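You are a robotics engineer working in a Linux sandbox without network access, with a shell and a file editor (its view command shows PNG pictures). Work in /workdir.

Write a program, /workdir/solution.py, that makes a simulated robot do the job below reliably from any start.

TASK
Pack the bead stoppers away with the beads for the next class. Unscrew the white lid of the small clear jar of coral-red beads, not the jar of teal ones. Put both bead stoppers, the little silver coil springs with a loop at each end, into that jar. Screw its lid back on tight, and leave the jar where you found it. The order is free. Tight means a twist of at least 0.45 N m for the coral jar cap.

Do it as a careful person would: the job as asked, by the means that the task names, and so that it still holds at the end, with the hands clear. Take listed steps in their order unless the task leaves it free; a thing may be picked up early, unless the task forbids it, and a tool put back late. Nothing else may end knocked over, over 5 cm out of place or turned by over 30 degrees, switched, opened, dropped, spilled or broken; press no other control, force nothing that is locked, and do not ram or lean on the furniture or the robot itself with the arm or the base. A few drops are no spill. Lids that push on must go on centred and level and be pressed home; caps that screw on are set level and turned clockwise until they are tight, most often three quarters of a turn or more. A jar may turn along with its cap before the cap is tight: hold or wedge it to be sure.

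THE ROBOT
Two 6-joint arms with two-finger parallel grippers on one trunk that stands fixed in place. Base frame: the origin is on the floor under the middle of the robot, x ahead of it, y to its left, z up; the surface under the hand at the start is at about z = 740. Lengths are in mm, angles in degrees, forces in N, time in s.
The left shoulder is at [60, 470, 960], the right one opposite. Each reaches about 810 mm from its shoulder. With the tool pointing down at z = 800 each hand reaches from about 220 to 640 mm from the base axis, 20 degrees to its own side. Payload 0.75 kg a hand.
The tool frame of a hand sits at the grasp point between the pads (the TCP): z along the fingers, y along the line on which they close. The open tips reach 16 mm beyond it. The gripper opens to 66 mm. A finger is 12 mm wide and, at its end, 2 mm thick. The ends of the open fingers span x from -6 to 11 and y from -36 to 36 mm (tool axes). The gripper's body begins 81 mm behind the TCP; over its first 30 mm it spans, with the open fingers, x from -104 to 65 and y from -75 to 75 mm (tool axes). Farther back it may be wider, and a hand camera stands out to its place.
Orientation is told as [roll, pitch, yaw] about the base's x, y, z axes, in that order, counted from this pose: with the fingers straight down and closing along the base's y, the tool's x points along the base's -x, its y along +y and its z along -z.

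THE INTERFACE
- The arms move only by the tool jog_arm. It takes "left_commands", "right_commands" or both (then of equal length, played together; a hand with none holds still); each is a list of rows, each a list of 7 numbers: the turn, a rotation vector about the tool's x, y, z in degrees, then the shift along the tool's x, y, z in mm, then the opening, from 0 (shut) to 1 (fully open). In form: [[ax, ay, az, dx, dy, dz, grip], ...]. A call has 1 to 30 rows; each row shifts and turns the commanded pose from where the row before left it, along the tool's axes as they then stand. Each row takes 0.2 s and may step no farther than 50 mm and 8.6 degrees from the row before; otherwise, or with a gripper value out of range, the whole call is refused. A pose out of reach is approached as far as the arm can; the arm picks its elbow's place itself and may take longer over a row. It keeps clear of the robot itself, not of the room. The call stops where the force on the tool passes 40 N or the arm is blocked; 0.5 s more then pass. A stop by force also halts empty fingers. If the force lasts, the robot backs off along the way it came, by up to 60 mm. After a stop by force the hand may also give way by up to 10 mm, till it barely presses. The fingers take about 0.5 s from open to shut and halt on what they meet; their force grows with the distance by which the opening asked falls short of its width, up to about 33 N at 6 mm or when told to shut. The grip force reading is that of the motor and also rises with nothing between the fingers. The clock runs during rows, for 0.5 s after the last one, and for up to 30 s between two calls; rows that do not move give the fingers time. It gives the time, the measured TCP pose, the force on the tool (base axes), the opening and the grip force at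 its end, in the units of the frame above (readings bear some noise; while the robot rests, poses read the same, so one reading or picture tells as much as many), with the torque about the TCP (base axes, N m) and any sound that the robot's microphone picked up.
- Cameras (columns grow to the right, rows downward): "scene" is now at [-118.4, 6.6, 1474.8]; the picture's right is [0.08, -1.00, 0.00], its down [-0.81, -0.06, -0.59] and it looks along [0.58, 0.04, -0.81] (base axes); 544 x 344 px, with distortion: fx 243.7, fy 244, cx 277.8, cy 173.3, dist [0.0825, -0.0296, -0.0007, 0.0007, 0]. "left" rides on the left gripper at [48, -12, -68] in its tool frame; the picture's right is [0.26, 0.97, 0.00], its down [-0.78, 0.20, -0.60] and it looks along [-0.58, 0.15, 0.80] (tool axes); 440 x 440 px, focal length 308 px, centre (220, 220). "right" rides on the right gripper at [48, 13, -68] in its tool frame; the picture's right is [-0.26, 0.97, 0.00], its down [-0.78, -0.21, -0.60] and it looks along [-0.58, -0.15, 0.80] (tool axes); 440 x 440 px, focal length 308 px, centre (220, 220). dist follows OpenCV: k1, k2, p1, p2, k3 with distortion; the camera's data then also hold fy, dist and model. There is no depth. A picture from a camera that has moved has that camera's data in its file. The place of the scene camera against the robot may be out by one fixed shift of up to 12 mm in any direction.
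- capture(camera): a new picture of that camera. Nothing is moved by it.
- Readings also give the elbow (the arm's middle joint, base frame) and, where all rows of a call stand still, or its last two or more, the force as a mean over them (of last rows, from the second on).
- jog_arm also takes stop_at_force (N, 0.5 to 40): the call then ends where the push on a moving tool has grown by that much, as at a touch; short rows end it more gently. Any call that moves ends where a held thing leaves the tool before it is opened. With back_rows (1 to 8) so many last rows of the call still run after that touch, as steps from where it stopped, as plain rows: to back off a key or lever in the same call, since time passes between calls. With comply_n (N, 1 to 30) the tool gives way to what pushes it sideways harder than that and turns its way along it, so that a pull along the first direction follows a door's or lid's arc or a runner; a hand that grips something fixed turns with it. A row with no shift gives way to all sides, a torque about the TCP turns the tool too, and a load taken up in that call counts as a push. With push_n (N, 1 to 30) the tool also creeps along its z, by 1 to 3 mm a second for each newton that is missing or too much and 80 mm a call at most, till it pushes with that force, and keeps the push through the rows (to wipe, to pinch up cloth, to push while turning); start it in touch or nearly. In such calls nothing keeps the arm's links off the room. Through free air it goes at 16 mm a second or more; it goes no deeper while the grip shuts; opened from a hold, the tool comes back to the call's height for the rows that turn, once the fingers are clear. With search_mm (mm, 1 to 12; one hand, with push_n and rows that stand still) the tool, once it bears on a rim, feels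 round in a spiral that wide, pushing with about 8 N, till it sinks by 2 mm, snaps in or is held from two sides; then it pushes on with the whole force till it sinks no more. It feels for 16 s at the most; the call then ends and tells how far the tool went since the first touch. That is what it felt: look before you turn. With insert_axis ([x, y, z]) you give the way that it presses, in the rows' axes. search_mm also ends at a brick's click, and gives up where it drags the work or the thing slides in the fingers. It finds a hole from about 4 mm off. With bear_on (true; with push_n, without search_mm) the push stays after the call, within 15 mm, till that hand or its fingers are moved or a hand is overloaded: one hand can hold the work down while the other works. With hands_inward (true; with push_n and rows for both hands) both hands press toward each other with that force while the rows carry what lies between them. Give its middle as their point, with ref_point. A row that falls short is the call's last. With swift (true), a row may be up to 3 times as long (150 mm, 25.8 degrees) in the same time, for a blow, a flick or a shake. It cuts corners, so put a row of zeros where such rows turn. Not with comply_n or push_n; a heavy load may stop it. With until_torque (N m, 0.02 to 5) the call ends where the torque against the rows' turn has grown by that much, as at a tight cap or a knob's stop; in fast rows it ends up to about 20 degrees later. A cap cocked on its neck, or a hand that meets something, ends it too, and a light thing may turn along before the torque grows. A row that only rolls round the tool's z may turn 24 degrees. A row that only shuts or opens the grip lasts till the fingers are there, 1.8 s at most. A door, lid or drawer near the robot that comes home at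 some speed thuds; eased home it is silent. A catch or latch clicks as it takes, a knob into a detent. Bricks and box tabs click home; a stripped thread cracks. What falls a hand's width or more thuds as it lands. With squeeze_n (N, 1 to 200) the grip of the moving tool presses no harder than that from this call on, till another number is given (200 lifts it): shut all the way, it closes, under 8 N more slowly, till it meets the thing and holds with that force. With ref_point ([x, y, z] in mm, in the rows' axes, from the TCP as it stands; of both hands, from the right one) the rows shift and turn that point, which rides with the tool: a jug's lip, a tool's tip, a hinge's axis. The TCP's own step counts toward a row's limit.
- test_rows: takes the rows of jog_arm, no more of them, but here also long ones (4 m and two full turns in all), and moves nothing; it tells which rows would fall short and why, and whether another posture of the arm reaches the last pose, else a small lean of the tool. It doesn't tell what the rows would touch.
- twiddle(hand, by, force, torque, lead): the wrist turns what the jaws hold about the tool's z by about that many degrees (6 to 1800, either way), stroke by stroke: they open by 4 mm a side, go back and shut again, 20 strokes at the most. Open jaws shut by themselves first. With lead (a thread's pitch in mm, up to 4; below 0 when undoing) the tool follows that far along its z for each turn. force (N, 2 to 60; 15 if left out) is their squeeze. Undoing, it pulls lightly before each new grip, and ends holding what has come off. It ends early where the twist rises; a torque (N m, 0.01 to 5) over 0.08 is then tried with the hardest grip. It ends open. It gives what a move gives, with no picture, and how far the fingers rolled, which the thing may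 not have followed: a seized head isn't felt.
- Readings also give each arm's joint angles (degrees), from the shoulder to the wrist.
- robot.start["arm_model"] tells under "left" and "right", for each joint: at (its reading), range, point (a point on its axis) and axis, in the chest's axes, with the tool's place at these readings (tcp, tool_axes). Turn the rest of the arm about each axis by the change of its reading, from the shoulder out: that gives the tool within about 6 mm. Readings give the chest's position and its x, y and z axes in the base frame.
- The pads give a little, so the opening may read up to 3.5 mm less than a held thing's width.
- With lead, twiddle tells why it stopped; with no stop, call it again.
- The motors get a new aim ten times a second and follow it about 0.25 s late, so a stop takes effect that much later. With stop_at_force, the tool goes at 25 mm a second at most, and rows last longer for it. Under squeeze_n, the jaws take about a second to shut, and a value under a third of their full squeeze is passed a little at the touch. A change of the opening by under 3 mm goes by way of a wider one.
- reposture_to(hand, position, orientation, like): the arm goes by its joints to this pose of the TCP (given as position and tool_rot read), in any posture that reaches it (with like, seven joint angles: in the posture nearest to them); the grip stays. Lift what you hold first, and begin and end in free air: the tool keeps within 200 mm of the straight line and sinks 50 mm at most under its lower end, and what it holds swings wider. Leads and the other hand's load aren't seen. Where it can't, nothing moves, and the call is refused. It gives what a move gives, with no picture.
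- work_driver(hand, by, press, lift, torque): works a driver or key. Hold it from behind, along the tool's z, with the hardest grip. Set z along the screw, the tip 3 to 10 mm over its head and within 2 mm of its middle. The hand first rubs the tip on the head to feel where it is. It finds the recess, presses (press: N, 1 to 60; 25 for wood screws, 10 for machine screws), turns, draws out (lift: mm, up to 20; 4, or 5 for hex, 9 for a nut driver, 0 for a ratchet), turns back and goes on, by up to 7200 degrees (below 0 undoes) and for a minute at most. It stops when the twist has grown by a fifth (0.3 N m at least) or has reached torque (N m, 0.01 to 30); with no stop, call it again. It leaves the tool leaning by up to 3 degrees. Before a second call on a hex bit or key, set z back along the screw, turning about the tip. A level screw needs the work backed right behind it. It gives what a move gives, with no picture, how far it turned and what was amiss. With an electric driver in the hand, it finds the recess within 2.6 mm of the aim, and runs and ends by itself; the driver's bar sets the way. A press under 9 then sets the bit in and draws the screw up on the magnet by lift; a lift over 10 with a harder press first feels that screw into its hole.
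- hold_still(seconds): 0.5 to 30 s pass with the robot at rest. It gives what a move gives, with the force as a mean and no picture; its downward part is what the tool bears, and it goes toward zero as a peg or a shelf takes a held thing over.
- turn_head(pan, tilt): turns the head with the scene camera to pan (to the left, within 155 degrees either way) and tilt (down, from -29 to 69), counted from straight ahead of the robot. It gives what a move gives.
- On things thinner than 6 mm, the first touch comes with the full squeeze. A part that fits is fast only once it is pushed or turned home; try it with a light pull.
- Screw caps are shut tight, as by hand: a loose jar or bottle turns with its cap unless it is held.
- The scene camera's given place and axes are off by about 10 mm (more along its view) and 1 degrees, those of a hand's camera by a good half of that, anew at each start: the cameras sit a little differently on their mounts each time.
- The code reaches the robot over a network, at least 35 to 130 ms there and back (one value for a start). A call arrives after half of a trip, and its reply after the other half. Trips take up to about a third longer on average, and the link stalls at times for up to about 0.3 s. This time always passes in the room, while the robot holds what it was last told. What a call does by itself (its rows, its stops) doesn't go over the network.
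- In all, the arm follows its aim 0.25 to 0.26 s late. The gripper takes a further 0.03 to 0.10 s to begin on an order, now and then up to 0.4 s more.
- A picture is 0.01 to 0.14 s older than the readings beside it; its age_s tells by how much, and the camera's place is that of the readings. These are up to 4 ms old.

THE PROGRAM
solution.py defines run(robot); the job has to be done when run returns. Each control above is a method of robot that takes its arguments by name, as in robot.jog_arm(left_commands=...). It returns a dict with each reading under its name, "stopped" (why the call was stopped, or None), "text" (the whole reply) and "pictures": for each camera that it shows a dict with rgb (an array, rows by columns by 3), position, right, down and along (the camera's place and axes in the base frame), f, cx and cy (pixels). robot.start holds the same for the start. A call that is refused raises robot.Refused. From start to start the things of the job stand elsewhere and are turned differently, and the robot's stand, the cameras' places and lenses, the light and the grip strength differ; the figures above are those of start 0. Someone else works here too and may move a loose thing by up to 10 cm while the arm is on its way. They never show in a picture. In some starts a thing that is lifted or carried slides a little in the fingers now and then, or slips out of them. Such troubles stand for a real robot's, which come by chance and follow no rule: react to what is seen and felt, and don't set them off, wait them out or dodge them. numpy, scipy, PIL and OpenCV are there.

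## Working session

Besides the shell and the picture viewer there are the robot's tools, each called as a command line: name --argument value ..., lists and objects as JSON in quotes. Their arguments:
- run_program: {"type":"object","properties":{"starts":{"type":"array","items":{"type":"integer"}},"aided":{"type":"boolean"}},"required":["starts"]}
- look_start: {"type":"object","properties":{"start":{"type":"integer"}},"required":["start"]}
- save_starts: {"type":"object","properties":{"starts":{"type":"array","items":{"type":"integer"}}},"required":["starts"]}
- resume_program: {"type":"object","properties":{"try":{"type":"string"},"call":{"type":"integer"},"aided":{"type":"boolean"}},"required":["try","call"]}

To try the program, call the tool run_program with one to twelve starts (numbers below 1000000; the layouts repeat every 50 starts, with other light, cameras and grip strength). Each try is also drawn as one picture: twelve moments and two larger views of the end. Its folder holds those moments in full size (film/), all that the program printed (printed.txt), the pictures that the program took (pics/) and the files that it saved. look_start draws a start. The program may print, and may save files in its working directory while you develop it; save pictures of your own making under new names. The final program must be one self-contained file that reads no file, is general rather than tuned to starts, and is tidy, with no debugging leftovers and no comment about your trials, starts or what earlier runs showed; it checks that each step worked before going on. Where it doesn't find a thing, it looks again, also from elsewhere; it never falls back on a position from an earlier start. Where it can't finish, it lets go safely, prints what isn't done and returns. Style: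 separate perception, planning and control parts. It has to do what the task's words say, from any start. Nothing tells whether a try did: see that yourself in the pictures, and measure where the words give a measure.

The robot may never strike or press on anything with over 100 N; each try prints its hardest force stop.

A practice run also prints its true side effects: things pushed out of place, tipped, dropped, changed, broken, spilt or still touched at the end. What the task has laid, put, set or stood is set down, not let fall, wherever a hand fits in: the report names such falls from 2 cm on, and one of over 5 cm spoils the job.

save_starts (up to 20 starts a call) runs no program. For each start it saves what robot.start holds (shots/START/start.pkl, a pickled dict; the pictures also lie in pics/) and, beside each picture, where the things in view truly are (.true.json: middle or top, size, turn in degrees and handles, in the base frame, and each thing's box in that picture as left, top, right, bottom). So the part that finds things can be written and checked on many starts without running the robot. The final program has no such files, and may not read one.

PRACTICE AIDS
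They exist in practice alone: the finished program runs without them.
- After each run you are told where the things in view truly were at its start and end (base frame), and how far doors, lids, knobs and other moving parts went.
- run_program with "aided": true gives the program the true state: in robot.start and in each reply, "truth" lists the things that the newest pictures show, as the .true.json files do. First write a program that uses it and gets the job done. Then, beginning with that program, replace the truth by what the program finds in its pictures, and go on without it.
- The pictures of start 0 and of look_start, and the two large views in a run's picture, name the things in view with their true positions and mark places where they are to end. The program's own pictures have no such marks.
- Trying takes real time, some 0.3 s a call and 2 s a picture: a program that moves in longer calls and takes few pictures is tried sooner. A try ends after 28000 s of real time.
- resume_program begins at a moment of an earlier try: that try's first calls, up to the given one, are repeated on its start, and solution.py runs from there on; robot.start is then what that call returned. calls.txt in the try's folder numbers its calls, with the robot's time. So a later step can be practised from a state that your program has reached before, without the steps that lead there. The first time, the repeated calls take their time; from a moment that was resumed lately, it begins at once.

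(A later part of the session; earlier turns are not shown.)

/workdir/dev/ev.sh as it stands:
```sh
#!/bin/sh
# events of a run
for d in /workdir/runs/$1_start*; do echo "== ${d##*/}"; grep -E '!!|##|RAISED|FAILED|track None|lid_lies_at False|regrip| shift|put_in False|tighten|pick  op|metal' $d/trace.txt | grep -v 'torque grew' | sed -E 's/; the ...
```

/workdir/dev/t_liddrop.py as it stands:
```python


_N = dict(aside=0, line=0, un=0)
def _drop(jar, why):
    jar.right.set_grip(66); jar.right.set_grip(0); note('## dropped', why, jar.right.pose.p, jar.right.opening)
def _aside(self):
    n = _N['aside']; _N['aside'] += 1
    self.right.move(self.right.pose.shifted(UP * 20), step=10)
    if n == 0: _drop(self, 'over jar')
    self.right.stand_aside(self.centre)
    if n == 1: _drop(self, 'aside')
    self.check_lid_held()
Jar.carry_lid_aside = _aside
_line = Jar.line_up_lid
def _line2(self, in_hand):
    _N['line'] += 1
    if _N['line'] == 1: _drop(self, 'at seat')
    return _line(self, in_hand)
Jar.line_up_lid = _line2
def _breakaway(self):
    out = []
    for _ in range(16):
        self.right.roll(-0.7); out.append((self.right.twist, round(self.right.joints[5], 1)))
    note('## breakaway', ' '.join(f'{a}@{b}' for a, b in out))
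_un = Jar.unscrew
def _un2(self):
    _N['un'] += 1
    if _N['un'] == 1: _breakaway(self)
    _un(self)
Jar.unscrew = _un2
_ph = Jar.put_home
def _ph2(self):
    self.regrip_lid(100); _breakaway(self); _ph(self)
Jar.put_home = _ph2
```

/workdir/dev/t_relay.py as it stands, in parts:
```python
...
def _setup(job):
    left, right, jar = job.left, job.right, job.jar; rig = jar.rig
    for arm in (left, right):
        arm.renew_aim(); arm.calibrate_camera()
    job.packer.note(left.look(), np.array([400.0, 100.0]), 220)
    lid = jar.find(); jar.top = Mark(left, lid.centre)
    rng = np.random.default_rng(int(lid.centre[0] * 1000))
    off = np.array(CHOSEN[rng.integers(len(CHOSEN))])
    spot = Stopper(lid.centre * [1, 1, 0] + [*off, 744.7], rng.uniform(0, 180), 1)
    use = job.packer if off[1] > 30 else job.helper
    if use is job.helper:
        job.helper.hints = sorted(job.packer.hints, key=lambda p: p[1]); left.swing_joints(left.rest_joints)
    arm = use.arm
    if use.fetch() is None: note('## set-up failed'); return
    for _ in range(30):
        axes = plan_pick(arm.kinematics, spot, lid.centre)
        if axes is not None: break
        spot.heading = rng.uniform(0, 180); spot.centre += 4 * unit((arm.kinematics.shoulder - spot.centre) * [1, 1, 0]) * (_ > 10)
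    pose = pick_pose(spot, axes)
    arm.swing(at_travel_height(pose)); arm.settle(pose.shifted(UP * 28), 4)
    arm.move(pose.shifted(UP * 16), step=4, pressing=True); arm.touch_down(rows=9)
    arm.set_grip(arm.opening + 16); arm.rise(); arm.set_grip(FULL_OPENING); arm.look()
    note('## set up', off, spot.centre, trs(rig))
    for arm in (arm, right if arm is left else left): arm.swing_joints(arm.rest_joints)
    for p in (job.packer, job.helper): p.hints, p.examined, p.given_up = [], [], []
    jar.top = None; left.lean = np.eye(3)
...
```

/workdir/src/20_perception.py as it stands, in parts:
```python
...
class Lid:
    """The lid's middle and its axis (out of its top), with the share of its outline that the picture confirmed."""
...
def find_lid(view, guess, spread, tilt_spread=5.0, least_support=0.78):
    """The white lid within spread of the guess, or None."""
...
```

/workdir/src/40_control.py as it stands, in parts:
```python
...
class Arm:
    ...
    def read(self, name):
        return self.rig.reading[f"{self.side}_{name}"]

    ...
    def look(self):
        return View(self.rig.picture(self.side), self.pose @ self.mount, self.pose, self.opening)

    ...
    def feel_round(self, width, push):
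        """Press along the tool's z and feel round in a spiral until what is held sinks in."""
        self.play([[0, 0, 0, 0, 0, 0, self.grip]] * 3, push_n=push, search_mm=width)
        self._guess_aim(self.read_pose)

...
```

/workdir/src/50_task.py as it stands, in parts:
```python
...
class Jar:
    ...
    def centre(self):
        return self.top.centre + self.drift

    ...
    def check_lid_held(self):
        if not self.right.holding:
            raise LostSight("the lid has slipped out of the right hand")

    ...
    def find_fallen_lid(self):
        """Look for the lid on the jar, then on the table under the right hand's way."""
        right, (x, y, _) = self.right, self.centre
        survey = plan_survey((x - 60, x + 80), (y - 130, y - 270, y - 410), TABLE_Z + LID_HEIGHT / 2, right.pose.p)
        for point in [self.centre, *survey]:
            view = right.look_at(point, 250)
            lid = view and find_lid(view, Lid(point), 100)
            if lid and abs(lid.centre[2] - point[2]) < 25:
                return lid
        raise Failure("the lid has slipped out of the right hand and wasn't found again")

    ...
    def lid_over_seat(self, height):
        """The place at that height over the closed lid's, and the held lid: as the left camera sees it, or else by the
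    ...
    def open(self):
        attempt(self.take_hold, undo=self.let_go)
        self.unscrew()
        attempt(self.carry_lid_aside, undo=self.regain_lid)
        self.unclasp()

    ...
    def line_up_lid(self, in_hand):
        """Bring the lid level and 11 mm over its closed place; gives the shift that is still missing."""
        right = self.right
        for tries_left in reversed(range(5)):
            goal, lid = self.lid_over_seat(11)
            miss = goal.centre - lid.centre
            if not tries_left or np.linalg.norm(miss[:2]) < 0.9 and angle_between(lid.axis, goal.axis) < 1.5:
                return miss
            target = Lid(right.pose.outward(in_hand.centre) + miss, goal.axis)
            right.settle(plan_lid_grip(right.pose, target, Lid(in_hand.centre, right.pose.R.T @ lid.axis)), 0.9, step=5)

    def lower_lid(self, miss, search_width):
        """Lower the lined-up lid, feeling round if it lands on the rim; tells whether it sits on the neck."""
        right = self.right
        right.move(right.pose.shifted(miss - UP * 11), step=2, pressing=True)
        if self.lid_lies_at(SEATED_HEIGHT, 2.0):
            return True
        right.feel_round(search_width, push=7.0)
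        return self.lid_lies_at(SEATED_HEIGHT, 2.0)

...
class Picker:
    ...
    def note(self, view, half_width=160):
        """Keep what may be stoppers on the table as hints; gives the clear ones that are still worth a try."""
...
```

```bash
cd /workdir; for d in runs/027_start* runs/028_start*; do echo == $d; grep -E 'dropped|find_fallen|regain|RAISED' $d/trace.txt | cut -c1-220; done
```

```text
== runs/027_start75
## dropped over jar [ 396.7 -197.3  915.7] 0.0
118 check_lid_held RAISED the lid has slipped out of the right hand v18 ead jar[400, -202, 840]y-89t0 jar cap[400, -201, 877]y-122t0
127 find_fallen_lid lid[ 397.9 -193.2  874.6] ax[-4.1  1.7] s0.93 op 52.3/66.1 v19  
163 regain_lid  op 50.3/56.1 v23  
## dropped aside [ 493.3 -428.4  923.4] 0.0
171 check_lid_held RAISED the lid has slipped out of the right hand v23 ead jar[396, -192, 841]y-22t12 jar cap[496, -429, 746]y163t180
186 find_fallen_lid lid[ 503.4 -428.   744.6] ax[-1.9 -0.8] s1.00 op 50.3/65.9 v25  
215 regain_lid  op 50.2/58.0 v28  
## dropped at seat [ 387.2 -183.9  898. ] 56.3
528 seat_lid RAISED the lid doesn't sit on the neck v70 ead jar[394, -185, 836]y-22t0 jar cap[382, -181, 886]y18t180 stopper[398, -189, 840]y112t45 stopper[385, -189, 835]y-78t80
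== runs/027_start76
## dropped over jar [ 446.4 -146.3  909.5] 0.0
106 check_lid_held RAISED the lid has slipped out of the right hand v16 ead jar[450, -150, 837]y-87t0 jar cap[450, -150, 874]y-123t0 stopper[507, 89, 745]y-159t0
115 find_fallen_lid lid[ 448.7 -149.5  875.3] ax[-1.4  0.3] s0.90 op 52.2/66.0 v17  
151 regain_lid  op 47.7/56.0 v23  
## dropped aside [ 558.5 -372.2  917.4] 0.0
162 check_lid_held RAISED the lid has slipped out of the right hand v23 ead jar[440, -131, 841]y-14t13 jar cap[562, -377, 746]y172t0 stopper[507, 89, 745]y-159t0
177 find_fallen_lid lid[ 564.8 -380.5  741.3] ax[-5.4 -1.1] s1.00 op 47.7/66.2 v25  
206 regain_lid  op 47.7/59.2 v28  
## dropped at seat [ 435.1 -125.5  899.9] 0.1
428 check_lid_held RAISED the lid has slipped out of the right hand v56 ead jar[436, -128, 837]y-14t3 jar cap[435, -127, 873]y9t3 stopper[428, -133, 838]y-70t63 stopper[440, -132, 840]y121t46
440 find_fallen_lid lid[ 440.3 -137.5  876.3] ax[ 3.3 -8. ] s0.99 op 52.9/65.8 v57  
476 regain_lid  op 48.7/57.7 v63  
1018 see_lid RAISED the right camera doesn't find the lid v175 ead jar[416, -94, 835]y-135t61 jar cap[438, -165, 806]y170t180 stopper[436, -99, 832]y-62t71 stopper[426, -102, 828]y129t97
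1055 unscrew RAISED the lid doesn't come off v178 ead jar[422, -91, 836]y-134t62 jar cap[438, -164, 806]y170t180 stopper[441, -96, 832]y-64t71 stopper[430, -99, 829]y127t90
== runs/027_start77
## dropped over jar [ 397.  -146.8  911.9] 0.1
108 check_lid_held RAISED the lid has slipped out of the right hand v18 ead jar[399, -150, 836]y-89t0 jar cap[400, -150, 873]y-121t0
117 find_fallen_lid lid[ 398.1 -143.2  870.1] ax[ 1.  -0.5] s0.97 op 51.9/66.0 v19  
145 regain_lid  op 50.7/56.1 v23  
## dropped aside [ 515.8 -362.7  937.6] 0.0
153 check_lid_held RAISED the lid has slipped out of the right hand v23 ead jar[393, -142, 838]y-173t4 jar cap[440, -510, 746]y-65t180
167 find_fallen_lid lid[ 443.8 -515.5  741.9] ax[-3.4 -7.8] s0.91 op 50.7/65.7 v25  
185 regain_lid  op 50.7/58.0 v28  
## dropped at seat [ 391.4 -137.2  893.5] 57.5
444 seat_lid RAISED the lid doesn't sit on the neck v69 ead jar[396, -139, 836]y-174t1 jar cap[402, -136, 883]y154t179 stopper[400, -144, 844]y-29t51 stopper[382, -146, 836]y-60t80
== runs/027_start78
## dropped over jar [ 400.4 -101.3  911.5] 0.1
109 check_lid_held RAISED the lid has slipped out of the right hand v16 ead jar[399, -101, 836]y-86t0 jar cap[399, -101, 873]y-120t0 stopper[393, 174, 745]y-174t0
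118 find_fallen_lid lid[ 400.2 -102.2  870.6] ax[-1.7  0.1] s0.98 op 52.2/65.7 v17  
146 regain_lid  op 49.3/56.5 v21  
## dropped aside [ 537.  -309.1  934.8] 0.0
153 check_lid_held RAISED the lid has slipped out of the right hand v21 ead jar[390, -90, 837]y-150t3 jar cap[526, -329, 746]y179t0 stopper[393, 174, 745]y-174t0
168 find_fallen_lid lid[ 523.3 -326.3  742. ] ax[9.5 3.3] s1.00 op 49.3/65.9 v23  
192 regain_lid  op 49.5/58.9 v26  
## dropped at seat [391.4 -91.6 895.4] 0.2
383 check_lid_held RAISED the lid has slipped out of the right hand v53 ead jar[389, -90, 837]y-153t0 jar cap[389, -90, 873]y14t0 stopper[393, -94, 837]y93t40 stopper[375, -95, 835]y-86t119
392 find_fallen_lid lid[390.8 -91.1 870.9] ax[-1.3  0.1] s0.94 op 53.0/65.7 v54  
425 regain_lid  op 50.1/57.3 v58  
774 seat_lid RAISED the lid doesn't sit on the neck v99 ead jar[377, -79, 837]y162t4 jar cap[366, -81, 880]y-63t0 stopper[376, -83, 838]y37t44 stopper[364, -74, 833]y-130t124
== runs/028_start76
## dropped over jar [ 446.6 -150.5  909.8] 0.0
108 check_lid_held RAISED the lid has slipped out of the right hand v16 ead jar[451, -151, 837]y-86t0 jar cap[450, -151, 873]y-122t0 stopper[507, 89, 745]y-159t0
117 find_fallen_lid lid[ 448.2 -150.6  874.5] ax[-2.1 -0.4] s0.92 op 52.1/66.0 v17  
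146 regain_lid  op 52.1/57.7 v21  
## dropped aside [ 554.  -372.9  928.8] 0.0
154 check_lid_held RAISED the lid has slipped out of the right hand v21 ead jar[450, -152, 838]y-86t1 jar cap[554, -373, 746]y-150t0 stopper[507, 89, 745]y-159t0
169 find_fallen_lid lid[ 556.6 -375.9  741.4] ax[-4.1 -1.6] s1.00 op 52.1/65.9 v23  
197 regain_lid  op 52.1/58.9 v26  
## dropped at seat [ 445.7 -151.2  899.6] 0.0
346 check_lid_held RAISED the lid has slipped out of the right hand v45 ead jar[452, -151, 836]y-86t0 jar cap[452, -151, 872]y40t0 stopper[449, -157, 839]y-71t59 stopper[461, -148, 841]y122t56
357 find_fallen_lid lid[ 449.1 -150.7  873.5] ax[-1.6 -0.6] s0.91 op 52.0/66.2 v46  
389 regain_lid  op 52.1/59.1 v50  
== runs/028_start78
## dropped over jar [ 400.5 -102.8  909.7] 0.0
106 check_lid_held RAISED the lid has slipped out of the right hand v16 ead jar[400, -101, 837]y-85t0 jar cap[400, -102, 874]y-120t0 stopper[393, 174, 745]y-174t0
114 find_fallen_lid lid[ 402.5 -102.4  871.9] ax[-1.4  0.1] s0.96 op 52.1/66.1 v17  
133 regain_lid  op 52.1/58.7 v21  
## dropped aside [ 532.5 -311.5  931.8] 0.0
140 check_lid_held RAISED the lid has slipped out of the right hand v21 ead jar[400, -102, 839]y-85t0 jar cap[534, -310, 746]y-149t0 stopper[393, 174, 745]y-174t0
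155 find_fallen_lid lid[ 531.9 -308.1  740.9] ax[9.2 3.9] s1.00 op 52.1/66.0 v23  
193 regain_lid  op 52.1/57.1 v27  
## dropped at seat [ 400.  -103.2  894.4] 0.0
343 check_lid_held RAISED the lid has slipped out of the right hand v46 ead jar[400, -101, 836]y-84t0 jar cap[400, -101, 872]y33t0 stopper[401, -104, 834]y126t41 stopper[390, -109, 833]y-65t130
353 find_fallen_lid lid[ 401.8 -102.6  870.4] ax[-1.6  0.1] s0.96 op 51.7/66.0 v47  
373 regain_lid  op 51.7/56.8 v51  
== runs/028_start79
## dropped over jar [ 349.6 -100.   913.2] 0.0
107 check_lid_held RAISED the lid has slipped out of the right hand v16 ead jar[350, -100, 837]y-90t0 jar cap[350, -100, 874]y-123t0 stopper[314, 205, 745]y-73t0 stopper[451, 145, 745]y-53t0
116 find_fallen_lid lid[351.3 -99.2 873.3] ax[ 0.9 -0.3] s0.97 op 52.0/66.1 v17  
140 regain_lid  op 52.0/59.4 v21  
## dropped aside [ 496.1 -298.9  933.2] 0.0
149 check_lid_held RAISED the lid has slipped out of the right hand v21 ead jar[350, -101, 840]y-90t0 jar cap[474, -334, 746]y129t0 stopper[314, 205, 745]y-73t0 stopper[451, 145, 745]y-53t0
163 find_fallen_lid lid[ 477.  -338.6  736.6] ax[ 3.6 -7.4] s0.92 op 52.0/66.0 v23  
188 regain_lid  op 52.0/59.3 v26  
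## dropped at seat [ 348.9 -101.   901.2] 0.2
461 check_lid_held RAISED the lid has slipped out of the right hand v67 ead jar[368, -103, 839]y-114t63 jar cap[385, -130, 855]y-18t63 stopper[364, -105, 836]y-67t30 stopper[374, -114, 839]y-137t36
510 find_fallen_lid RAISED the lid has slipped out of the right hand and wasn't found again v74 ead jar[365, -103, 839]y-114t63 jar cap[383, -130, 855]y-95t63 stopper[362, -106, 836]y-65t30 stopper[373, -114, 839]y-133t4
== runs/028_start80
## dropped over jar [ 352.2 -153.5  917.4] 0.0
104 check_lid_held RAISED the lid has slipped out of the right hand v16 ead jar[350, -151, 839]y-90t0 jar cap[350, -151, 875]y-120t0
113 find_fallen_lid lid[ 354.1 -155.7  875.2] ax[1.2 2.5] s0.96 op 52.1/66.1 v17  
133 regain_lid  op 52.1/58.5 v21  
## dropped aside [ 479.2 -363.8  933.6] 0.0
140 check_lid_held RAISED the lid has slipped out of the right hand v21 ead jar[350, -151, 840]y-90t0 jar cap[474, -358, 746]y-161t0
149 find_fallen_lid lid[ 354.4 -155.4  849.3] ax[ 2.8 -3.1] s0.80 op 52.1/66.1 v22  
161 see_lid RAISED the right camera doesn't find the lid v25 ead jar[350, -151, 840]y-90t0 jar cap[474, -358, 746]y-161t0
176 see_lid RAISED the right camera doesn't find the lid v28 ead jar[350, -151, 840]y-90t0 jar cap[474, -358, 746]y-161t0
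203 see_lid RAISED the right camera doesn't find the lid v34 ead jar[350, -151, 840]y-90t0 jar cap[474, -358, 746]y-161t0
```

```bash
cd /workdir; grep -n -A45 'dropped at seat' runs/028_start79/trace.txt | cut -c1-200
```

```text
140:## dropped at seat [ 348.9 -101.   901.2] 0.2
141-335 lid_over_seat lid[376.7 -86.2 877.5] ax[-0.2  1.2] s0.00 lid[380.2 -92.6 869.4] ax[ 4.7 -7.4] s0.87 op 51.7/0.2 v44  ead jar[353, -103, 839]y-90t9 jar cap[356, -108, 875]y-25t9 stopper[350, -1
142-   r settle<0.9 n1 miss[0.7 0.4 0. ] q[29.1 77.8] 
143-338 lid_over_seat lid[376.6 -86.1 877.5] ax[-0.2  1.2] s0.00 lid[380.1 -92.5 869.4] ax[ 4.6 -7.3] s0.87 op 51.7/0.2 v45  ead jar[353, -103, 839]y-90t9 jar cap[356, -108, 875]y-25t9 stopper[350, -1
144-   r settle<0.9 n6 miss[ 8.3 -5.5  4.4] q[32.7 70.8] FAILED
145-350 lid_over_seat lid[379.5 -81.6 876.2] ax[0.4 1.9] s0.00 lid[382.6 -87.2 868.3] ax[ 4.5 -5.5] s0.89 op 51.7/0.2 v46  ead jar[356, -99, 839]y-89t7 jar cap[359, -102, 875]y-25t7 stopper[353, -103,
146-   !! right 351.7 stopped in row 4 (right hand): the force on the tool passed its limit at 40 N (the reading F[8.6, 14.5, 7.6] T[0.35, 0.22, 0.07] q[  60.2   34.5   67.3  -19.5   89.7 -150.3]
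147-   !! right 353.3 stopped in row 5 (right hand): the force on the tool passed its limit at 40 N (the reading F[4.4, 8.6, 4.6] T[0.13, 0.19, 0.01] q[  61.2   36.3   64.   -23.    93.6 -149.1]
148-   r settle<0.9 n2 miss[12.3 -7.6  6.1] q[36.3 64. ] FAILED
149-353 lid_over_seat lid[384.2 -78.4 876.6] ax[3.  3.6] s0.00 lid[386.5 -83.6 868.8] ax[ 6.9 -2.9] s0.94 op 51.7/0.2 v47  ead jar[358, -97, 839]y-89t8 jar cap[363, -99, 875]y-24t8 stopper[355, -101, 
150-   !! right 358.5 stopped in row 5 (right hand): the force on the tool passed its limit at 40 N (the reading F[5.1, 10.0, 4.2] T[0.27, 0.43, -0.12] q[  62.9   39.7   58.1  -29.2  100.2 -148.5]
151-   !! right 363.8 stopped in row 6 (right hand): the force on the tool passed its limit at 40 N (the reading F[5.8, 10.7, 5.4] T[0.27, 0.42, -0.07] q[  62.9   39.9   58.   -29.2  100.2 -148.3]
152-   r settle<0.9 n6 miss[ 7.8 -4.4  4. ] q[39.9 58. ] FAILED
153-364 lid_over_seat lid[387.1 -74.8 876.4] ax[4.4 5.2] s0.00 lid[389.  -79.6 868.8] ax[ 7.8 -0.9] s0.91 op 51.7/0.2 v48  ead jar[360, -94, 839]y-88t8 jar cap[365, -95, 875]y-24t8 stopper[358, -99, 8
154-364 line_up_lid [-1.9  4.8  7.6] op 51.7/0.2 v48  
155-   !! right 365.5 stopped in row 5 (right hand): the force on the tool passed its limit at 40 N (the reading F[8.5, 15.9, 6.3] T[0.38, 0.5, -0.09] q[  62.8   40.6   56.7  -29.3  100.7 -148.9]
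156-366 lid_over_seat lid[387.7 -74.4 868.8] ax[5.1 5.8] s0.00 lid[390.1 -78.5 868.7] ax[ 8.5 -0. ] s0.90 op 51.7/0.2 v49  ead jar[361, -94, 839]y-88t9 jar cap[367, -94, 875]y-24t9 stopper[358, -98, 8
157-366 lid_lies_at False op 51.7/0.2 v49  
158-376 lid_over_seat lid[388.5 -74.6 869.2] ax[4.9 5.6] s0.00 lid[390.9 -78.7 869.2] ax[ 8.5 -0.4] s0.92 op 51.7/0.2 v50  ead jar[362, -94, 839]y-88t8 jar cap[367, -94, 875]y-23t8 stopper[359, -98, 8
159-376 lid_lies_at False op 51.7/0.2 v50  
160-376 lower_lid False op 51.7/0.2 v50  
161-378 centre_by_beads [385.1 -79.8 866.3] op 51.7/0.2 v51  
162-378 note_seat  op 51.7/0.2 v51  
163-378 lid_over_seat lid[388.8 -77.1 876.9] ax[4.1 4.8] s0.00 lid[389.2 -79.7 868.7] ax[ 7.7 -1.3] s0.89 op 51.7/0.2 v52  ead jar[361, -94, 839]y-88t8 jar cap[366, -95, 875]y-24t8 stopper[358, -99, 8
164-   r settle<0.9 n6 miss[-1.5 -0.7 -4.7] q[40.9 69.3] FAILED
165-388 lid_over_seat lid[388.2 -76.6 876.7] ax[4.4 5. ] s0.00 lid[387.7 -78.  868.6] ax[6.8 0.3] s0.92 op 51.3/0.2 v53  ead jar[360, -94, 839]y-88t7 jar cap[364, -94, 875]y-24t7 stopper[357, -98, 837
166-   r settle<0.9 n6 miss[-1.4 -2.  -1.2] q[43.  66.7] FAILED
167-397 lid_over_seat lid[389.  -76.2 877. ] ax[4.9 5.4] s0.00 lid[388.4 -77.7 868.8] ax[7.2 0.9] s0.93 op 51.6/0.2 v54  ead jar[360, -94, 839]y-88t7 jar cap[365, -93, 875]y-24t7 stopper[357, -98, 838
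168-   r settle<0.9 n3 miss[ 0.1 -0.4 -0. ] q[44.8 64.2] 
169-402 lid_over_seat lid[389.1 -76.2 877. ] ax[4.9 5.4] s0.00 lid[388.6 -77.7 868.9] ax[7.3 0.9] s0.92 op 51.6/0.2 v55  ead jar[360, -93, 839]y-88t7 jar cap[365, -93, 875]y-24t7 stopper[358, -98, 838
170-   !! right 404.5 right hand out of reach, approached as far as the arm can F[3.3, 5.6, 4.4] T[-0.29, 0.12, -0.25] q[  63.5   46.5   61.4  -42.6  102.7 -151.2]
171-   !! right 405.3 right hand out of reach, approached as far as the arm can F[3.4, 4.5, 5.3] T[-0.3, 0.09, -0.23] q[  63.5   46.5   61.3  -42.6  102.7 -151.2]
172-   r settle<0.9 n3 miss[0.9 0.2 3.7] q[46.5 61.3] FAILED
173-405 lid_over_seat lid[389.4 -76.  876.9] ax[5.  5.4] s0.00 lid[388.9 -77.6 868.8] ax[7.4 0.8] s0.92 op 51.6/0.2 v56  ead jar[361, -93, 839]y-88t7 jar cap[365, -93, 875]y-24t7 stopper[358, -98, 838
174-405 line_up_lid [0.5 1.5 8.1] op 51.6/0.2 v56  
175-   !! right 406.4 right hand out of reach, approached as far as the arm can F[3.1, 3.6, 4.7] T[-0.29, 0.06, -0.23] q[  63.5   46.5   61.3  -42.6  102.7 -151.2]
176-406 lid_over_seat lid[388.7 -76.6 869.4] ax[5.  5.4] s0.00 lid[388.8 -77.4 868.7] ax[7.3 0.9] s0.91 op 51.6/0.2 v57  ead jar[361, -93, 839]y-88t7 jar cap[365, -93, 875]y-24t7 stopper[358, -98, 837
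177-406 lid_lies_at False op 51.6/0.2 v57  
178-   !! right 421.7 stopped in row 3 (right hand): it sank and bears again, or is held from two sides; the com F[-6.0, -9.8, 0.5] T[0.38, -0.12, 0.24] q[  57.4   41.8   73.3  -37.6   87.9 -154.4]
179-422 lid_over_seat lid[389.4 -78.2 871.2] ax[4.9 5.7] s0.00 lid[392.9 -84.6 869.8] ax[11.3 -5.3] s0.79 op 51.4/0.2 v58  ead jar[362, -96, 841]y-89t13 jar cap[369, -100, 876]y-25t13 stopper[360, -10
180-422 lid_lies_at False op 51.4/0.2 v58  
181-422 lower_lid False op 51.4/0.2 v58  
182-426 centre_by_beads [389.4 -78.8 867.9] op 51.4/0.2 v59  
183-426 note_seat  op 51.4/0.2 v59  
184-426 lid_over_seat lid[390.3 -77.8 878.8] ax[5.  5.6] s0.00 lid[393.1 -84.8 870. ] ax[11.4 -5.3] s0.86 op 51.4/0.2 v60  ead jar[362, -96, 841]y-89t13 jar cap[369, -100, 876]y-25t13 stopper[360, -10
185-   !! right 428.8 right hand out of reach, approached as far as the arm can F[-9.2, -17.0, 1.8] T[0.29, 0.09, 0.15] q[  60.4   44.6   69.5  -44.2   94.5 -154. ]
```

```bash
cd /workdir; python3 - <<'E'
import re
p='src/50_task.py'; s=open(p).read()
s=s.replace("""            lid = view and find_lid(view, Lid(point), 100)
            if lid and abs(lid.centre[2] - point[2]) < 25:""","""            lid = view and find_lid(view, Lid(point), 100, least_support=0.86)
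            if lid and abs(lid.centre[2] - point[2]) < 18:""")
s=s.replace("""        for tries_left in reversed(range(5)):
            goal, lid = self.lid_over_seat(11)""","""        for tries_left in reversed(range(5)):
            self.check_lid_held()
            goal, lid = self.lid_over_seat(11)""")
s=s.replace("""            return True
        right.feel_round(search_width, push=7.0)""","""            return True
        self.check_lid_held()
        right.feel_round(search_width, push=7.0)""")
open(p,'w').write(s)
p='dev/t_relay.py'; s=open(p).read()
s=s.replace("job.packer.note(left.look(), np.array([400.0, 100.0]), 220)","job.packer.note(left.look(), half_width=220)")
open(p,'w').write(s)
E
./build.sh src/50_task.py dev/dbg.py dev/trace.py dev/t_liddrop.py
```

```text
1891 solution.py
```

run_program --starts '[79,80]' --aided true

```text
start 79: the program ran to its end; ended at 481 s after 296 calls; force stops 0; side effects: none; picture: runs/029_start79/film.png
truly, at the start (base frame, mm): coral bead jar middle [350.0, -100.0, 836.0], turned -90.0 degrees; spring bead stopper middle [314.0, 205.0, 745.0], turned -73.0 degrees; spring bead stopper middle [451.0, 145.0, 745.0], turned -53.0 degrees; coral jar cap middle [350.0, -100.0, 869.0], turned -90.0 degrees; acrylic block middle [350.0, -100.0, 770.0], turned -90.0 degrees; oval resin pendant middle [530.0, -120.0, 742.0], turned -90.0 degrees; round resin pendant middle [530.0, -60.0, 742.0], turned -90.0 degrees; silver band ring middle [500.0, 100.0, 742.0], turned -90.0 degrees; silver signet ring middle [500.0, 60.0, 744.0], turned -90.0 degrees; repair dish middle [540.0, 210.0, 752.0], turned -90.0 degrees
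truly, at the end (base frame, mm): coral bead jar middle [351.0, -101.0, 836.0], turned -90.0 degrees; spring bead stopper middle [350.0, -90.0, 836.0], turned 103.0 degrees; spring bead stopper middle [347.0, -106.0, 834.0], turned 155.0 degrees; coral jar cap middle [351.0, -101.0, 870.0], turned 145.0 degrees; acrylic block middle [350.0, -100.0, 770.0], turned -90.0 degrees; oval resin pendant middle [530.0, -120.0, 742.0], turned -90.0 degrees; round resin pendant middle [530.0, -60.0, 742.0], turned -90.0 degrees; silver bangle middle [570.0, 80.0, 743.0], turned -90.0 degrees; repair dish middle [540.0, 210.0, 752.0], turned -90.0 degrees; hand mirror middle [585.0, -265.0, 746.0], turned 0.0 degrees; cleaner start key middle [664.0, 144.0, 783.0], slid to -0.0 (shut 0.0, open 2.0)
truly, parts that move: turntable key slides from 0 (shut) to 2 (open) mm: -0 at the start, -0 to -0 on the way, -0 at the end; lamp timer key slides from 0 (shut) to 2 (open) mm: -0 at the start, -0 to -0 on the way, -0 at the end; bead scale tare button slides from 0 (shut) to 2 (open) mm: -0 at the start, -0 to -0 on the way, -0 at the end; 10 dollar key slides from 0 (shut) to 2 (open) mm: -0 at the start, -0 to -0 on the way, -0 at the end; lamp tray slides from 0 (shut) to 100 (open) mm: 0 at the start, 0 to 0 on the way, 0 at the end; cleaner start key slides from 0 (shut) to 2 (open) mm: -0 at the start, -0 to -0 on the way, -0 at the end; turntable plate turns from 0 (shut) to 360 (open) degrees: -0 at the start, -0 to -0 on the way, -0 at the end; 25 dollar key slides from 0 (shut) to 2 (open) mm: -0 at the start, -0 to -0 on the way, -0 at the end
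Both stoppers are in the jar and its lid is tight.

start 80: the program ran to its end; ended at 470 s after 263 calls; force stops 0; side effects: jar coral/cap tipped; picture: runs/029_start80/film.png
truly, at the start (base frame, mm): coral bead jar middle [350.0, -150.0, 836.0], turned -90.0 degrees; spring bead stopper middle [309.0, 151.0, 745.0], turned -4.0 degrees; spring bead stopper middle [398.0, 63.0, 745.0], turned -116.0 degrees; coral jar cap middle [350.0, -150.0, 869.0], turned -90.0 degrees; acrylic block middle [350.0, -150.0, 770.0], turned -90.0 degrees; oval resin pendant middle [530.0, -170.0, 742.0], turned -90.0 degrees; silver band ring middle [500.0, 50.0, 742.0], turned -90.0 degrees; round resin pendant middle [530.0, -110.0, 742.0], turned -90.0 degrees; silver signet ring middle [500.0, 10.0, 744.0], turned -90.0 degrees; repair dish middle [540.0, 160.0, 752.0], turned -90.0 degrees; silver bangle middle [570.0, 30.0, 743.0], turned -90.0 degrees; bead dish middle [515.0, 310.0, 757.0], turned -90.0 degrees
truly, at the end (base frame, mm): 
truly, parts that move: turntable key slides from 0 (shut) to 2 (open) mm: -0 at the start, -0 to -0 on the way, -0 at the end; cleaner start key slides from 0 (shut) to 2 (open) mm: -0 at the start, -0 to -0 on the way, -0 at the end; bead scale tare button slides from 0 (shut) to 2 (open) mm: -0 at the start, -0 to -0 on the way, -0 at the end; lamp timer key slides from 0 (shut) to 2 (open) mm: -0 at the start, -0 to -0 on the way, -0 at the end; lamp tray slides from 0 (shut) to 100 (open) mm: 0 at the start, 0 to 0 on the way, 0 at the end; turntable plate turns from 0 (shut) to 360 (open) degrees: -0 at the start, -0 to -0 on the way, -0 at the end; cleaner lid turns from 0 (shut) to 100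 (open) degrees: -0 at the start, -0 to -0 on the way, -0 at the end
Stopped: the lid doesn't sit on the neck.
Not done: the lid is off.
```

```bash
cd /workdir; dev/ev.sh 029 200; grep -E 'find_fallen|regain' runs/029_start80/trace.txt | cut -c1-200
```

```text
== 029_start79
## breakaway -0.25@161.9 -0.32@161.9 -0.5@161.8 -0.59@161.7 -0.86@161.2 -0.98@161.0 -0.91@160.2 -0.99@159.8 -0.95@159.2 -1.0@158.6 -0.9@157.6 -0.98@157.2 -1.03@156.5 -0.91@155.5 -0.93@154.9 -0.85@153.
## dropped over jar [351.7 -99.6 914.3] 0.2
115 check_lid_held RAISED the lid has slipped out of the right hand v16 ead jar[352, -100, 837]y-90t0 jar cap[352, -100, 873]y-121t0 stopper[314, 205, 745]y-73t0 stopper[451, 145, 745]y-53t0
   ## sound 154.5 ['heard: thud']
## dropped aside [ 499.4 -297.8  934.3] 0.0
156 check_lid_held RAISED the lid has slipped out of the right hand v21 ead jar[352, -100, 838]y-90t0 jar cap[483, -339, 746]y-143t0 stopper[314, 205, 745]y-73t0 stopper[451, 145, 745]y-53t0
   r settle<1.2 n6 miss[1.1 2.1 3.1] q[36.6 97.4] FAILED
   ## left opening 14.5 -> 8.0 at 271.3 pos [330.8, -35.6, 946.6]
   ## right opening 59.2 -> 56.3 at 365.1 pos [361.0, -106.8, 907.0]
## dropped at seat [ 349.7 -103.   897.4] 0.0
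371 check_lid_held RAISED the lid has slipped out of the right hand v48 ead jar[353, -100, 837]y-90t0 jar cap[353, -100, 873]y35t0 stopper[353, -89, 837]y104t135 stopper[349, -105, 835]y151t135
435 tighten 0.62 v58  
453 regrip_lid  v61  
## breakaway -0.25@100.1 -0.34@100.1 -0.49@100.0 -0.67@99.7 -0.75@99.6 -0.7@98.4 -0.67@97.6 -0.66@97.2 -0.61@96.1 -0.62@95.6 -0.62@94.5 -0.53@93.7 -0.53@92.8 -0.49@92.3 -0.45@91.2 -0.47@90.5
metal 25 205 358
== 029_start80
## breakaway -0.04@165.5 -0.23@165.5 -0.48@165.5 -0.63@165.4 -0.69@165.3 -0.94@164.9 -0.94@164.0 -0.91@163.6 -1.05@163.2 -1.02@162.7 -0.94@161.3 -1.06@161.3 -1.08@160.3 -1.05@159.9 -0.93@158.4 -1.03@1
## dropped over jar [ 350.3 -152.2  914.7] 0.1
102 check_lid_held RAISED the lid has slipped out of the right hand v16 ead jar[349, -151, 837]y-90t1 jar cap[346, -150, 876]y-116t6
   ## sound 137.7 ['heard: thud']
## dropped aside [ 476.3 -365.1  933.7] 0.0
139 check_lid_held RAISED the lid has slipped out of the right hand v21 ead jar[350, -151, 838]y-90t1 jar cap[463, -355, 746]y-106t180
   track None None v30
205 pick  v30  ead jar[350, -151, 836]y-90t0 jar cap[469, -367, 925]y-108t179 stopper[359, 170, 745]y-4t0
## dropped at seat [ 352.5 -154.1  897.4] 56.8
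338 lid_lies_at False v49  
355 lid_lies_at False v50  
360 lid_lies_at False v53  
376 lid_lies_at False v54  
384 lid_lies_at False v58  
402 lid_lies_at False v59  
410 lid_lies_at False v63  
428 lid_lies_at False v64  
430 seat_lid RAISED the lid doesn't sit on the neck v65 ead jar[350, -151, 836]y-90t0 jar cap[357, -143, 882]y82t179 stopper[347, -154, 833]y-69t22 stopper[355, -152, 838]y-55t51
   ## right opening 56.7 -> 56.1 at 451.4 pos [237.1, -257.2, 944.6]
metal 37 270 460
111 find_fallen_lid lid[ 348.8 -155.3  877.3] ax[2.6 2.5] s0.97 op 52.3/65.9 v17  
132 regain_lid  op 52.3/58.7 v21  
155 find_fallen_lid lid[ 439.9 -356.   744.8] ax[ 1.2 -5.9] s0.96 op 52.3/66.0 v23  
171 regain_lid  op 52.3/56.9 v26  
```

```bash
cd /workdir; ./build.sh src/50_task.py dev/dbg.py dev/trace.py dev/t_relay.py
```

```text
1890 solution.py
```

run_program --starts '[70,81,82]' --aided true

```text
start 70: the program ran to its end; ended at 614 s after 340 calls; force stops 2, the hardest at 40 N; side effects: none; picture: runs/030_start70/film.png
truly, at the start (base frame, mm): coral bead jar middle [400.0, -200.0, 836.0], turned -90.0 degrees; spring bead stopper middle [272.0, 18.0, 745.0], turned 107.0 degrees; spring bead stopper middle [430.0, -4.0, 745.0], turned -28.0 degrees; coral jar cap middle [400.0, -200.0, 869.0], turned -90.0 degrees; acrylic block middle [400.0, -200.0, 770.0], turned -90.0 degrees; silver band ring middle [550.0, 0.0, 742.0], turned -90.0 degrees; silver signet ring middle [550.0, -40.0, 744.0], turned -90.0 degrees; repair dish middle [590.0, 110.0, 752.0], turned -90.0 degrees
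truly, at the end (base frame, mm): coral bead jar middle [398.0, -202.0, 836.0], turned -89.0 degrees; spring bead stopper middle [402.0, -206.0, 839.0], turned 134.0 degrees; spring bead stopper middle [303.0, -15.0, 745.0], turned 115.0 degrees; coral jar cap middle [294.0, -348.0, 746.0], turned 140.0 degrees; acrylic block middle [400.0, -200.0, 770.0], turned -90.0 degrees; oval resin pendant middle [580.0, -220.0, 742.0], turned -90.0 degrees; silver band ring middle [550.0, 0.0, 742.0], turned -90.0 degrees; packing drawer middle [454.0, -487.0, 637.0], slid to 0.0 (shut 0.0, open 340.0); silver signet ring middle [550.0, -40.0, 744.0], turned -90.0 degrees; round resin pendant middle [580.0, -160.0, 742.0], turned -90.0 degrees; repair dish middle [590.0, 110.0, 752.0], turned -90.0 degrees; silver bangle middle [620.0, -20.0, 743.0], turned -90.0 degrees; hand mirror middle [635.0, -365.0, 746.0], turned 0.0 degrees; tool drawer middle [454.0, 42.0, 637.0], slid to 0.0 (shut 0.0, open 340.0); bead dish middle [565.0, 260.0, 757.0], turned -90.0 degrees
truly, parts that move: tool drawer slides from 0 (shut) to 340 (open) mm: 0 at the start, 0 to 0 on the way, 0 at the end; cleaner start key slides from 0 (shut) to 2 (open) mm: -0 at the start, -0 to -0 on the way, -0 at the end; cleaner lid turns from 0 (shut) to 100 (open) degrees: -0 at the start, -0 to -0 on the way, -0 at the end; packing drawer slides from 0 (shut) to 340 (open) mm: 0 at the start, 0 to 0 on the way, 0 at the end; bead scale tare button slides from 0 (shut) to 2 (open) mm: -0 at the start, -0 to -0 on the way, -0 at the end; lamp tray slides from 0 (shut) to 100 (open) mm: 0 at the start, 0 to 0 on the way, 0 at the end; lamp timer key slides from 0 (shut) to 2 (open) mm: -0 at the start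, -0 to -0 on the way, -0 at the end; turntable plate turns from 0 (shut) to 360 (open) degrees: -0 at the start, -0 to -0 on the way, -0 at the end
Stopped: the left arm is blocked.
Not done: the lid is off; 1 of 2 stoppers were not seen to go into the jar.

start 81: the program ran to its end; ended at 715 s after 436 calls; force stops 0; side effects: none; picture: runs/030_start81/film.png
truly, at the start (base frame, mm): coral bead jar middle [450.0, -150.0, 836.0], turned -90.0 degrees; spring bead stopper middle [454.0, 67.0, 745.0], turned -89.0 degrees; spring bead stopper middle [481.0, 126.0, 745.0], turned 90.0 degrees; coral jar cap middle [450.0, -150.0, 869.0], turned -90.0 degrees; acrylic block middle [450.0, -150.0, 770.0], turned -90.0 degrees; oval resin pendant middle [630.0, -170.0, 742.0], turned -90.0 degrees; round resin pendant middle [630.0, -110.0, 742.0], turned -90.0 degrees
truly, at the end (base frame, mm): coral bead jar middle [445.0, -151.0, 836.0], turned -83.0 degrees; spring bead stopper middle [434.0, -160.0, 837.0], turned -28.0 degrees; spring bead stopper middle [447.0, -155.0, 836.0], turned 112.0 degrees; coral jar cap middle [445.0, -151.0, 869.0], turned 45.0 degrees; acrylic block middle [450.0, -150.0, 770.0], turned -90.0 degrees; oval resin pendant middle [630.0, -170.0, 742.0], turned -90.0 degrees; round resin pendant middle [630.0, -110.0, 742.0], turned -90.0 degrees; tool drawer middle [504.0, 92.0, 637.0], slid to 0.0 (shut 0.0, open 340.0); silver bangle middle [670.0, 30.0, 743.0], turned -90.0 degrees; repair dish middle [640.0, 160.0, 752.0], turned -90.0 degrees; hand mirror middle [685.0, -315.0, 746.0], turned 0.0 degrees; packing drawer middle [504.0, -437.0, 637.0], slid to 0.0 (shut 0.0, open 340.0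)
truly, parts that move: bead scale tare button slides from 0 (shut) to 2 (open) mm: -0 at the start, -0 to -0 on the way, -0 at the end; packing drawer slides from 0 (shut) to 340 (open) mm: 0 at the start, 0 to 0 on the way, 0 at the end; tool drawer slides from 0 (shut) to 340 (open) mm: 0 at the start, 0 to 0 on the way, 0 at the end; cleaner lid turns from 0 (shut) to 100 (open) degrees: -0 at the start, -0 to -0 on the way, -0 at the end; cleaner start key slides from 0 (shut) to 2 (open) mm: -0 at the start, -0 to -0 on the way, -0 at the end; lamp timer key slides from 0 (shut) to 2 (open) mm: -0 at the start, -0 to -0 on the way, -0 at the end; lamp tray slides from 0 (shut) to 100 (open) mm: 0 at the start, 0 to 0 on the way, 0 at the end; turntable plate turns from 0 (shut) to 360 (open) degrees: -0 at the start, -0 to -0 on the way, -0 at the end
Both stoppers are in the jar and its lid is tight.

start 82: the program ran to its end; ended at 708 s after 423 calls; force stops 0; side effects: none; picture: runs/030_start82/film.png
truly, at the start (base frame, mm): coral bead jar middle [400.0, -100.0, 836.0], turned -90.0 degrees; spring bead stopper middle [319.0, 183.0, 745.0], turned 102.0 degrees; spring bead stopper middle [462.0, 218.0, 745.0], turned 153.0 degrees; coral jar cap middle [400.0, -100.0, 869.0], turned -90.0 degrees; acrylic block middle [400.0, -100.0, 770.0], turned -90.0 degrees; oval resin pendant middle [580.0, -120.0, 742.0], turned -90.0 degrees; silver band ring middle [550.0, 100.0, 742.0], turned -90.0 degrees; round resin pendant middle [580.0, -60.0, 742.0], turned -90.0 degrees; silver signet ring middle [550.0, 60.0, 744.0], turned -90.0 degrees; repair dish middle [590.0, 210.0, 752.0], turned -90.0 degrees; bead dish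 middle [565.0, 360.0, 757.0], turned -90.0 degrees; tool drawer middle [454.0, 142.0, 637.0], slid to 0.0 (shut 0.0, open 340.0)
truly, at the end (base frame, mm): coral bead jar middle [397.0, -100.0, 836.0], turned -85.0 degrees; spring bead stopper middle [399.0, -99.0, 843.0], turned 127.0 degrees; spring bead stopper middle [400.0, -102.0, 833.0], turned 129.0 degrees; coral jar cap middle [397.0, -100.0, 869.0], turned 37.0 degrees; acrylic block middle [400.0, -100.0, 770.0], turned -90.0 degrees; oval resin pendant middle [580.0, -120.0, 742.0], turned -90.0 degrees; round resin pendant middle [580.0, -60.0, 742.0], turned -90.0 degrees; tool drawer middle [454.0, 142.0, 637.0], slid to 0.0 (shut 0.0, open 340.0); silver bangle middle [620.0, 80.0, 743.0], turned -90.0 degrees; repair dish middle [590.0, 210.0, 752.0], turned -90.0 degrees; hand mirror middle [635.0, -265.0, 746.0], turned 0.0 degrees; packing drawer middle [454.0, -387.0, 637.0], slid to 0.0 (shut 0.0, open 340.0)
truly, parts that move: tool drawer slides from 0 (shut) to 340 (open) mm: 0 at the start, 0 to 0 on the way, 0 at the end; packing drawer slides from 0 (shut) to 340 (open) mm: 0 at the start, 0 to 0 on the way, 0 at the end; turntable key slides from 0 (shut) to 2 (open) mm: -0 at the start, -0 to -0 on the way, -0 at the end; bead scale tare button slides from 0 (shut) to 2 (open) mm: -0 at the start, -0 to -0 on the way, -0 at the end; 10 dollar key slides from 0 (shut) to 2 (open) mm: -0 at the start, -0 to -0 on the way, -0 at the end; 25 dollar key slides from 0 (shut) to 2 (open) mm: -0 at the start, -0 to -0 on the way, -0 at the end; cleaner start key slides from 0 (shut) to 2 (open) mm: -0 at the start, -0 to -0 on the way, -0 at the end; lamp tray slides from 0 (shut) to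 100 (open) mm: 0 at the start, 0 to 0 on the way, 0 at the end
Both stoppers are in the jar and its lid is tight.
```

```bash
cd /workdir; dev/ev.sh 030 240; grep -n -B25 'left arm is blocked' runs/030_start70/trace.txt | head -60 | cut -c1-260
```

```text
== 030_start70
## set up [ -40 -170] [ 363.6 -367.3  744.7] ead jar[400, -200, 836]y-90t0 jar cap[400, -200, 869]y-90t0 stopper[366, -368, 745]y-63t0
323 tighten 0.64 v49  
   !! right 324.4 right hand out of reach, approached as far as the arm can F[-4.4, -3.9, -0.7] T[0.08, -0.21, 0.05] q[38.9 22.2 95.  -1.8 63.7 95.8]
   track None None v53
361 pick  v53  ead jar[399, -201, 836]y-89t0 jar cap[399, -201, 869]y-21t0 stopper[402, -204, 839]y133t47
   !! left 558.4 stopped in row 3 (left hand): the force on the tool passed its limit at 40 N (the readings F[-17.9, 30.6, -5.7] T[-0.19, -0.25, 0.14] q[ 60.9  54.3  31.9  17.2  85.3 -60.2]
   !! left 560.4 stopped in row 3 (left hand): the force on the tool passed its limit at 40 N (the readings F[-4.3, 5.4, 1.5] T[-0.09, -0.17, 0.13] q[ 61.2  52.9  34.7  16.1  82.1 -56.2]
560 inspect RAISED the left arm is blocked v81 ead jar[398, -202, 836]y-89t0 jar cap[490, -433, 906]y-89t1 stopper[305, -96, 908]y63t1
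metal 137 375 414
== 030_start81
   track None None v8
58 pick  v8  ead jar[450, -150, 836]y-90t0 jar cap[450, -150, 869]y-90t0 stopper[481, 126, 745]y90t0
   r settle<1.5 n4 miss[0.9 1.1 3.5] q[62.3 42.1] FAILED
   !! reposture right 93.3 -> 94.2 moved [ 0.   0.5 -1.4 -0.   1.1  0. ]
## set up [ 85 -45] [ 532.4 -200.4  744.7] ead jar[450, -150, 836]y-90t0 jar cap[450, -150, 869]y-90t0 stopper[532, -195, 745]y-151t0
   ## left opening 53.4 -> 51.9 at 204.4 pos [426.8, -158.6, 836.1]
380 tighten 0.63 v54  
702 tighten 0.61 v97  
metal 21 126 144 247
== 030_start82
   !! right 45.7 right hand out of reach, approached as far as the arm can F[1.6, 7.3, 3.8] T[-0.31, 0.14, -0.27] q[ 76.   70.4  37.7 -38.2  48.3  66.8]
   r settle<1.4 n4 miss[ 0.6  3.  13.4] q[70.7 30.6] FAILED
   !! right 115.6 right hand out of reach, approached as far as the arm can F[-0.9, 0.4, 3.4] T[-0.21, 0.15, -0.23] q[ 77.1  71.5  28.9 -37.   54.4  66.6]
   !! reposture right 123.7 -> 124.6 moved [-0.   3.8  0.  -0.   0.   0.1]
## set up [  10 -120] [ 406.4 -221.1  744.7] ead jar[400, -100, 836]y-90t0 jar cap[400, -100, 869]y-90t0 stopper[402, -213, 745]y39t0
   ## left opening 53.3 -> 52.0 at 257.7 pos [394.0, -92.7, 834.8]
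427 tighten 0.62 v62  
   ## left opening 52.6 -> 52.0 at 658.7 pos [391.1, -90.9, 836.2]
695 tighten 0.63 v101  
metal 51 259 328 432
199-495 take_hold  op 51.9/58.7 v75  
200-507 lid_over_seat lid[ 401.1 -201.1  878.1] ax[0.  0.1] s0.00 lid[ 401.1 -201.3  880.6] ax[0.6 0.2] s0.89 op 51.9/58.7 v76  ead jar[398, -202, 837]y-89t0 jar cap[398, -202, 886]y-56t1 stopper[401, -206, 840]y135t48
201-507 unscrew  op 51.9/58.7 v76  
202-513 check_lid_held  op 51.9/58.7 v76  
203-513 carry_lid_aside  op 51.9/58.7 v76  
204-519 open  op 65.7/58.7 v76  
205-   l settle<2.5 n1 miss[-0.2  0.4 -2.4] q[46.  53.2] 
206-525 inspect  [ 398.4 -194.7  811.6] op 65.7/58.7 v77 drift[-1.6  0.5  0. ] ead jar[398, -202, 836]y-89t0 jar cap[490, -434, 905]y-89t1 stopper[402, -206, 839]y135t48
207-525 metal 414.95 op 65.7/58.7 v77  
208-527 note st[304.1 -85.  744.7] h60 s0.17 op 65.7/58.7 v78  
209-   l settle<4.0 n1 miss[ 1.7  0.6 -2.4] q[53.7 53.9] 
210-   track st[302.  -86.8 743.5] h57 s0.23 [ 3.  -2.4 70.7] v79
211-   l settle<2.0 n2 miss[ 1.3 -0.8  1. ] q[59.1 49. ] 
212-   track st[302.3 -86.9 742.6] h57 s0.20 [ 8.  -1.5 38.2] v80
213-   l settle<1.5 n2 miss[ 0.9 -0.6  0.3] q[61.  47.7] 
214-   track st[301.8 -88.2 741.9] h54 s0.16 [ 6.5 -0.8 26. ] v81
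215-   l settle<1.4 n1 miss[-1.1 -0.  -0.6] q[62.4 45.4] 
216-552 pinch st[301.8 -88.2 741.9] h54 s0.16 op 14.4/58.7 v81  
217-556 pick mid[ 2.6  0.  11.3] op 14.4/58.7 v81  ead jar[398, -202, 836]y-89t0 jar cap[490, -433, 906]y-89t1 stopper[299, -90, 907]y53t0
218-556 try_for mid[ 2.6  0.  11.3] op 14.4/58.7 v81  
219-556 fetch mid[ 2.6  0.  11.3] op 14.4/58.7 v81  
220-    reposture left 556.4 -> 557.3 moved [ 0.  -0.   0.1 -0.  -0.  -0. ]
221-   !! left 558.4 stopped in row 3 (left hand): the force on the tool passed its limit at 40 N (the readings F[-17.9, 30.6, -5.7] T[-0.19, -0.25, 0.14] q[ 60.9  54.3  31.9  17.2  85.3 -60.2]
222-    reposture left 558.4 -> 559.3 moved [-0.   0.   0.   0.3  0.  -0.1]
223-   !! left 560.4 stopped in row 3 (left hand): the force on the tool passed its limit at 40 N (the readings F[-4.3, 5.4, 1.5] T[-0.09, -0.17, 0.13] q[ 61.2  52.9  34.7  16.1  82.1 -56.2]
224:560 inspect RAISED the left arm is blocked v81 ead jar[398, -202, 836]y-89t0 jar cap[490, -433, 906]y-89t1 stopper[305, -96, 908]y63t1
```

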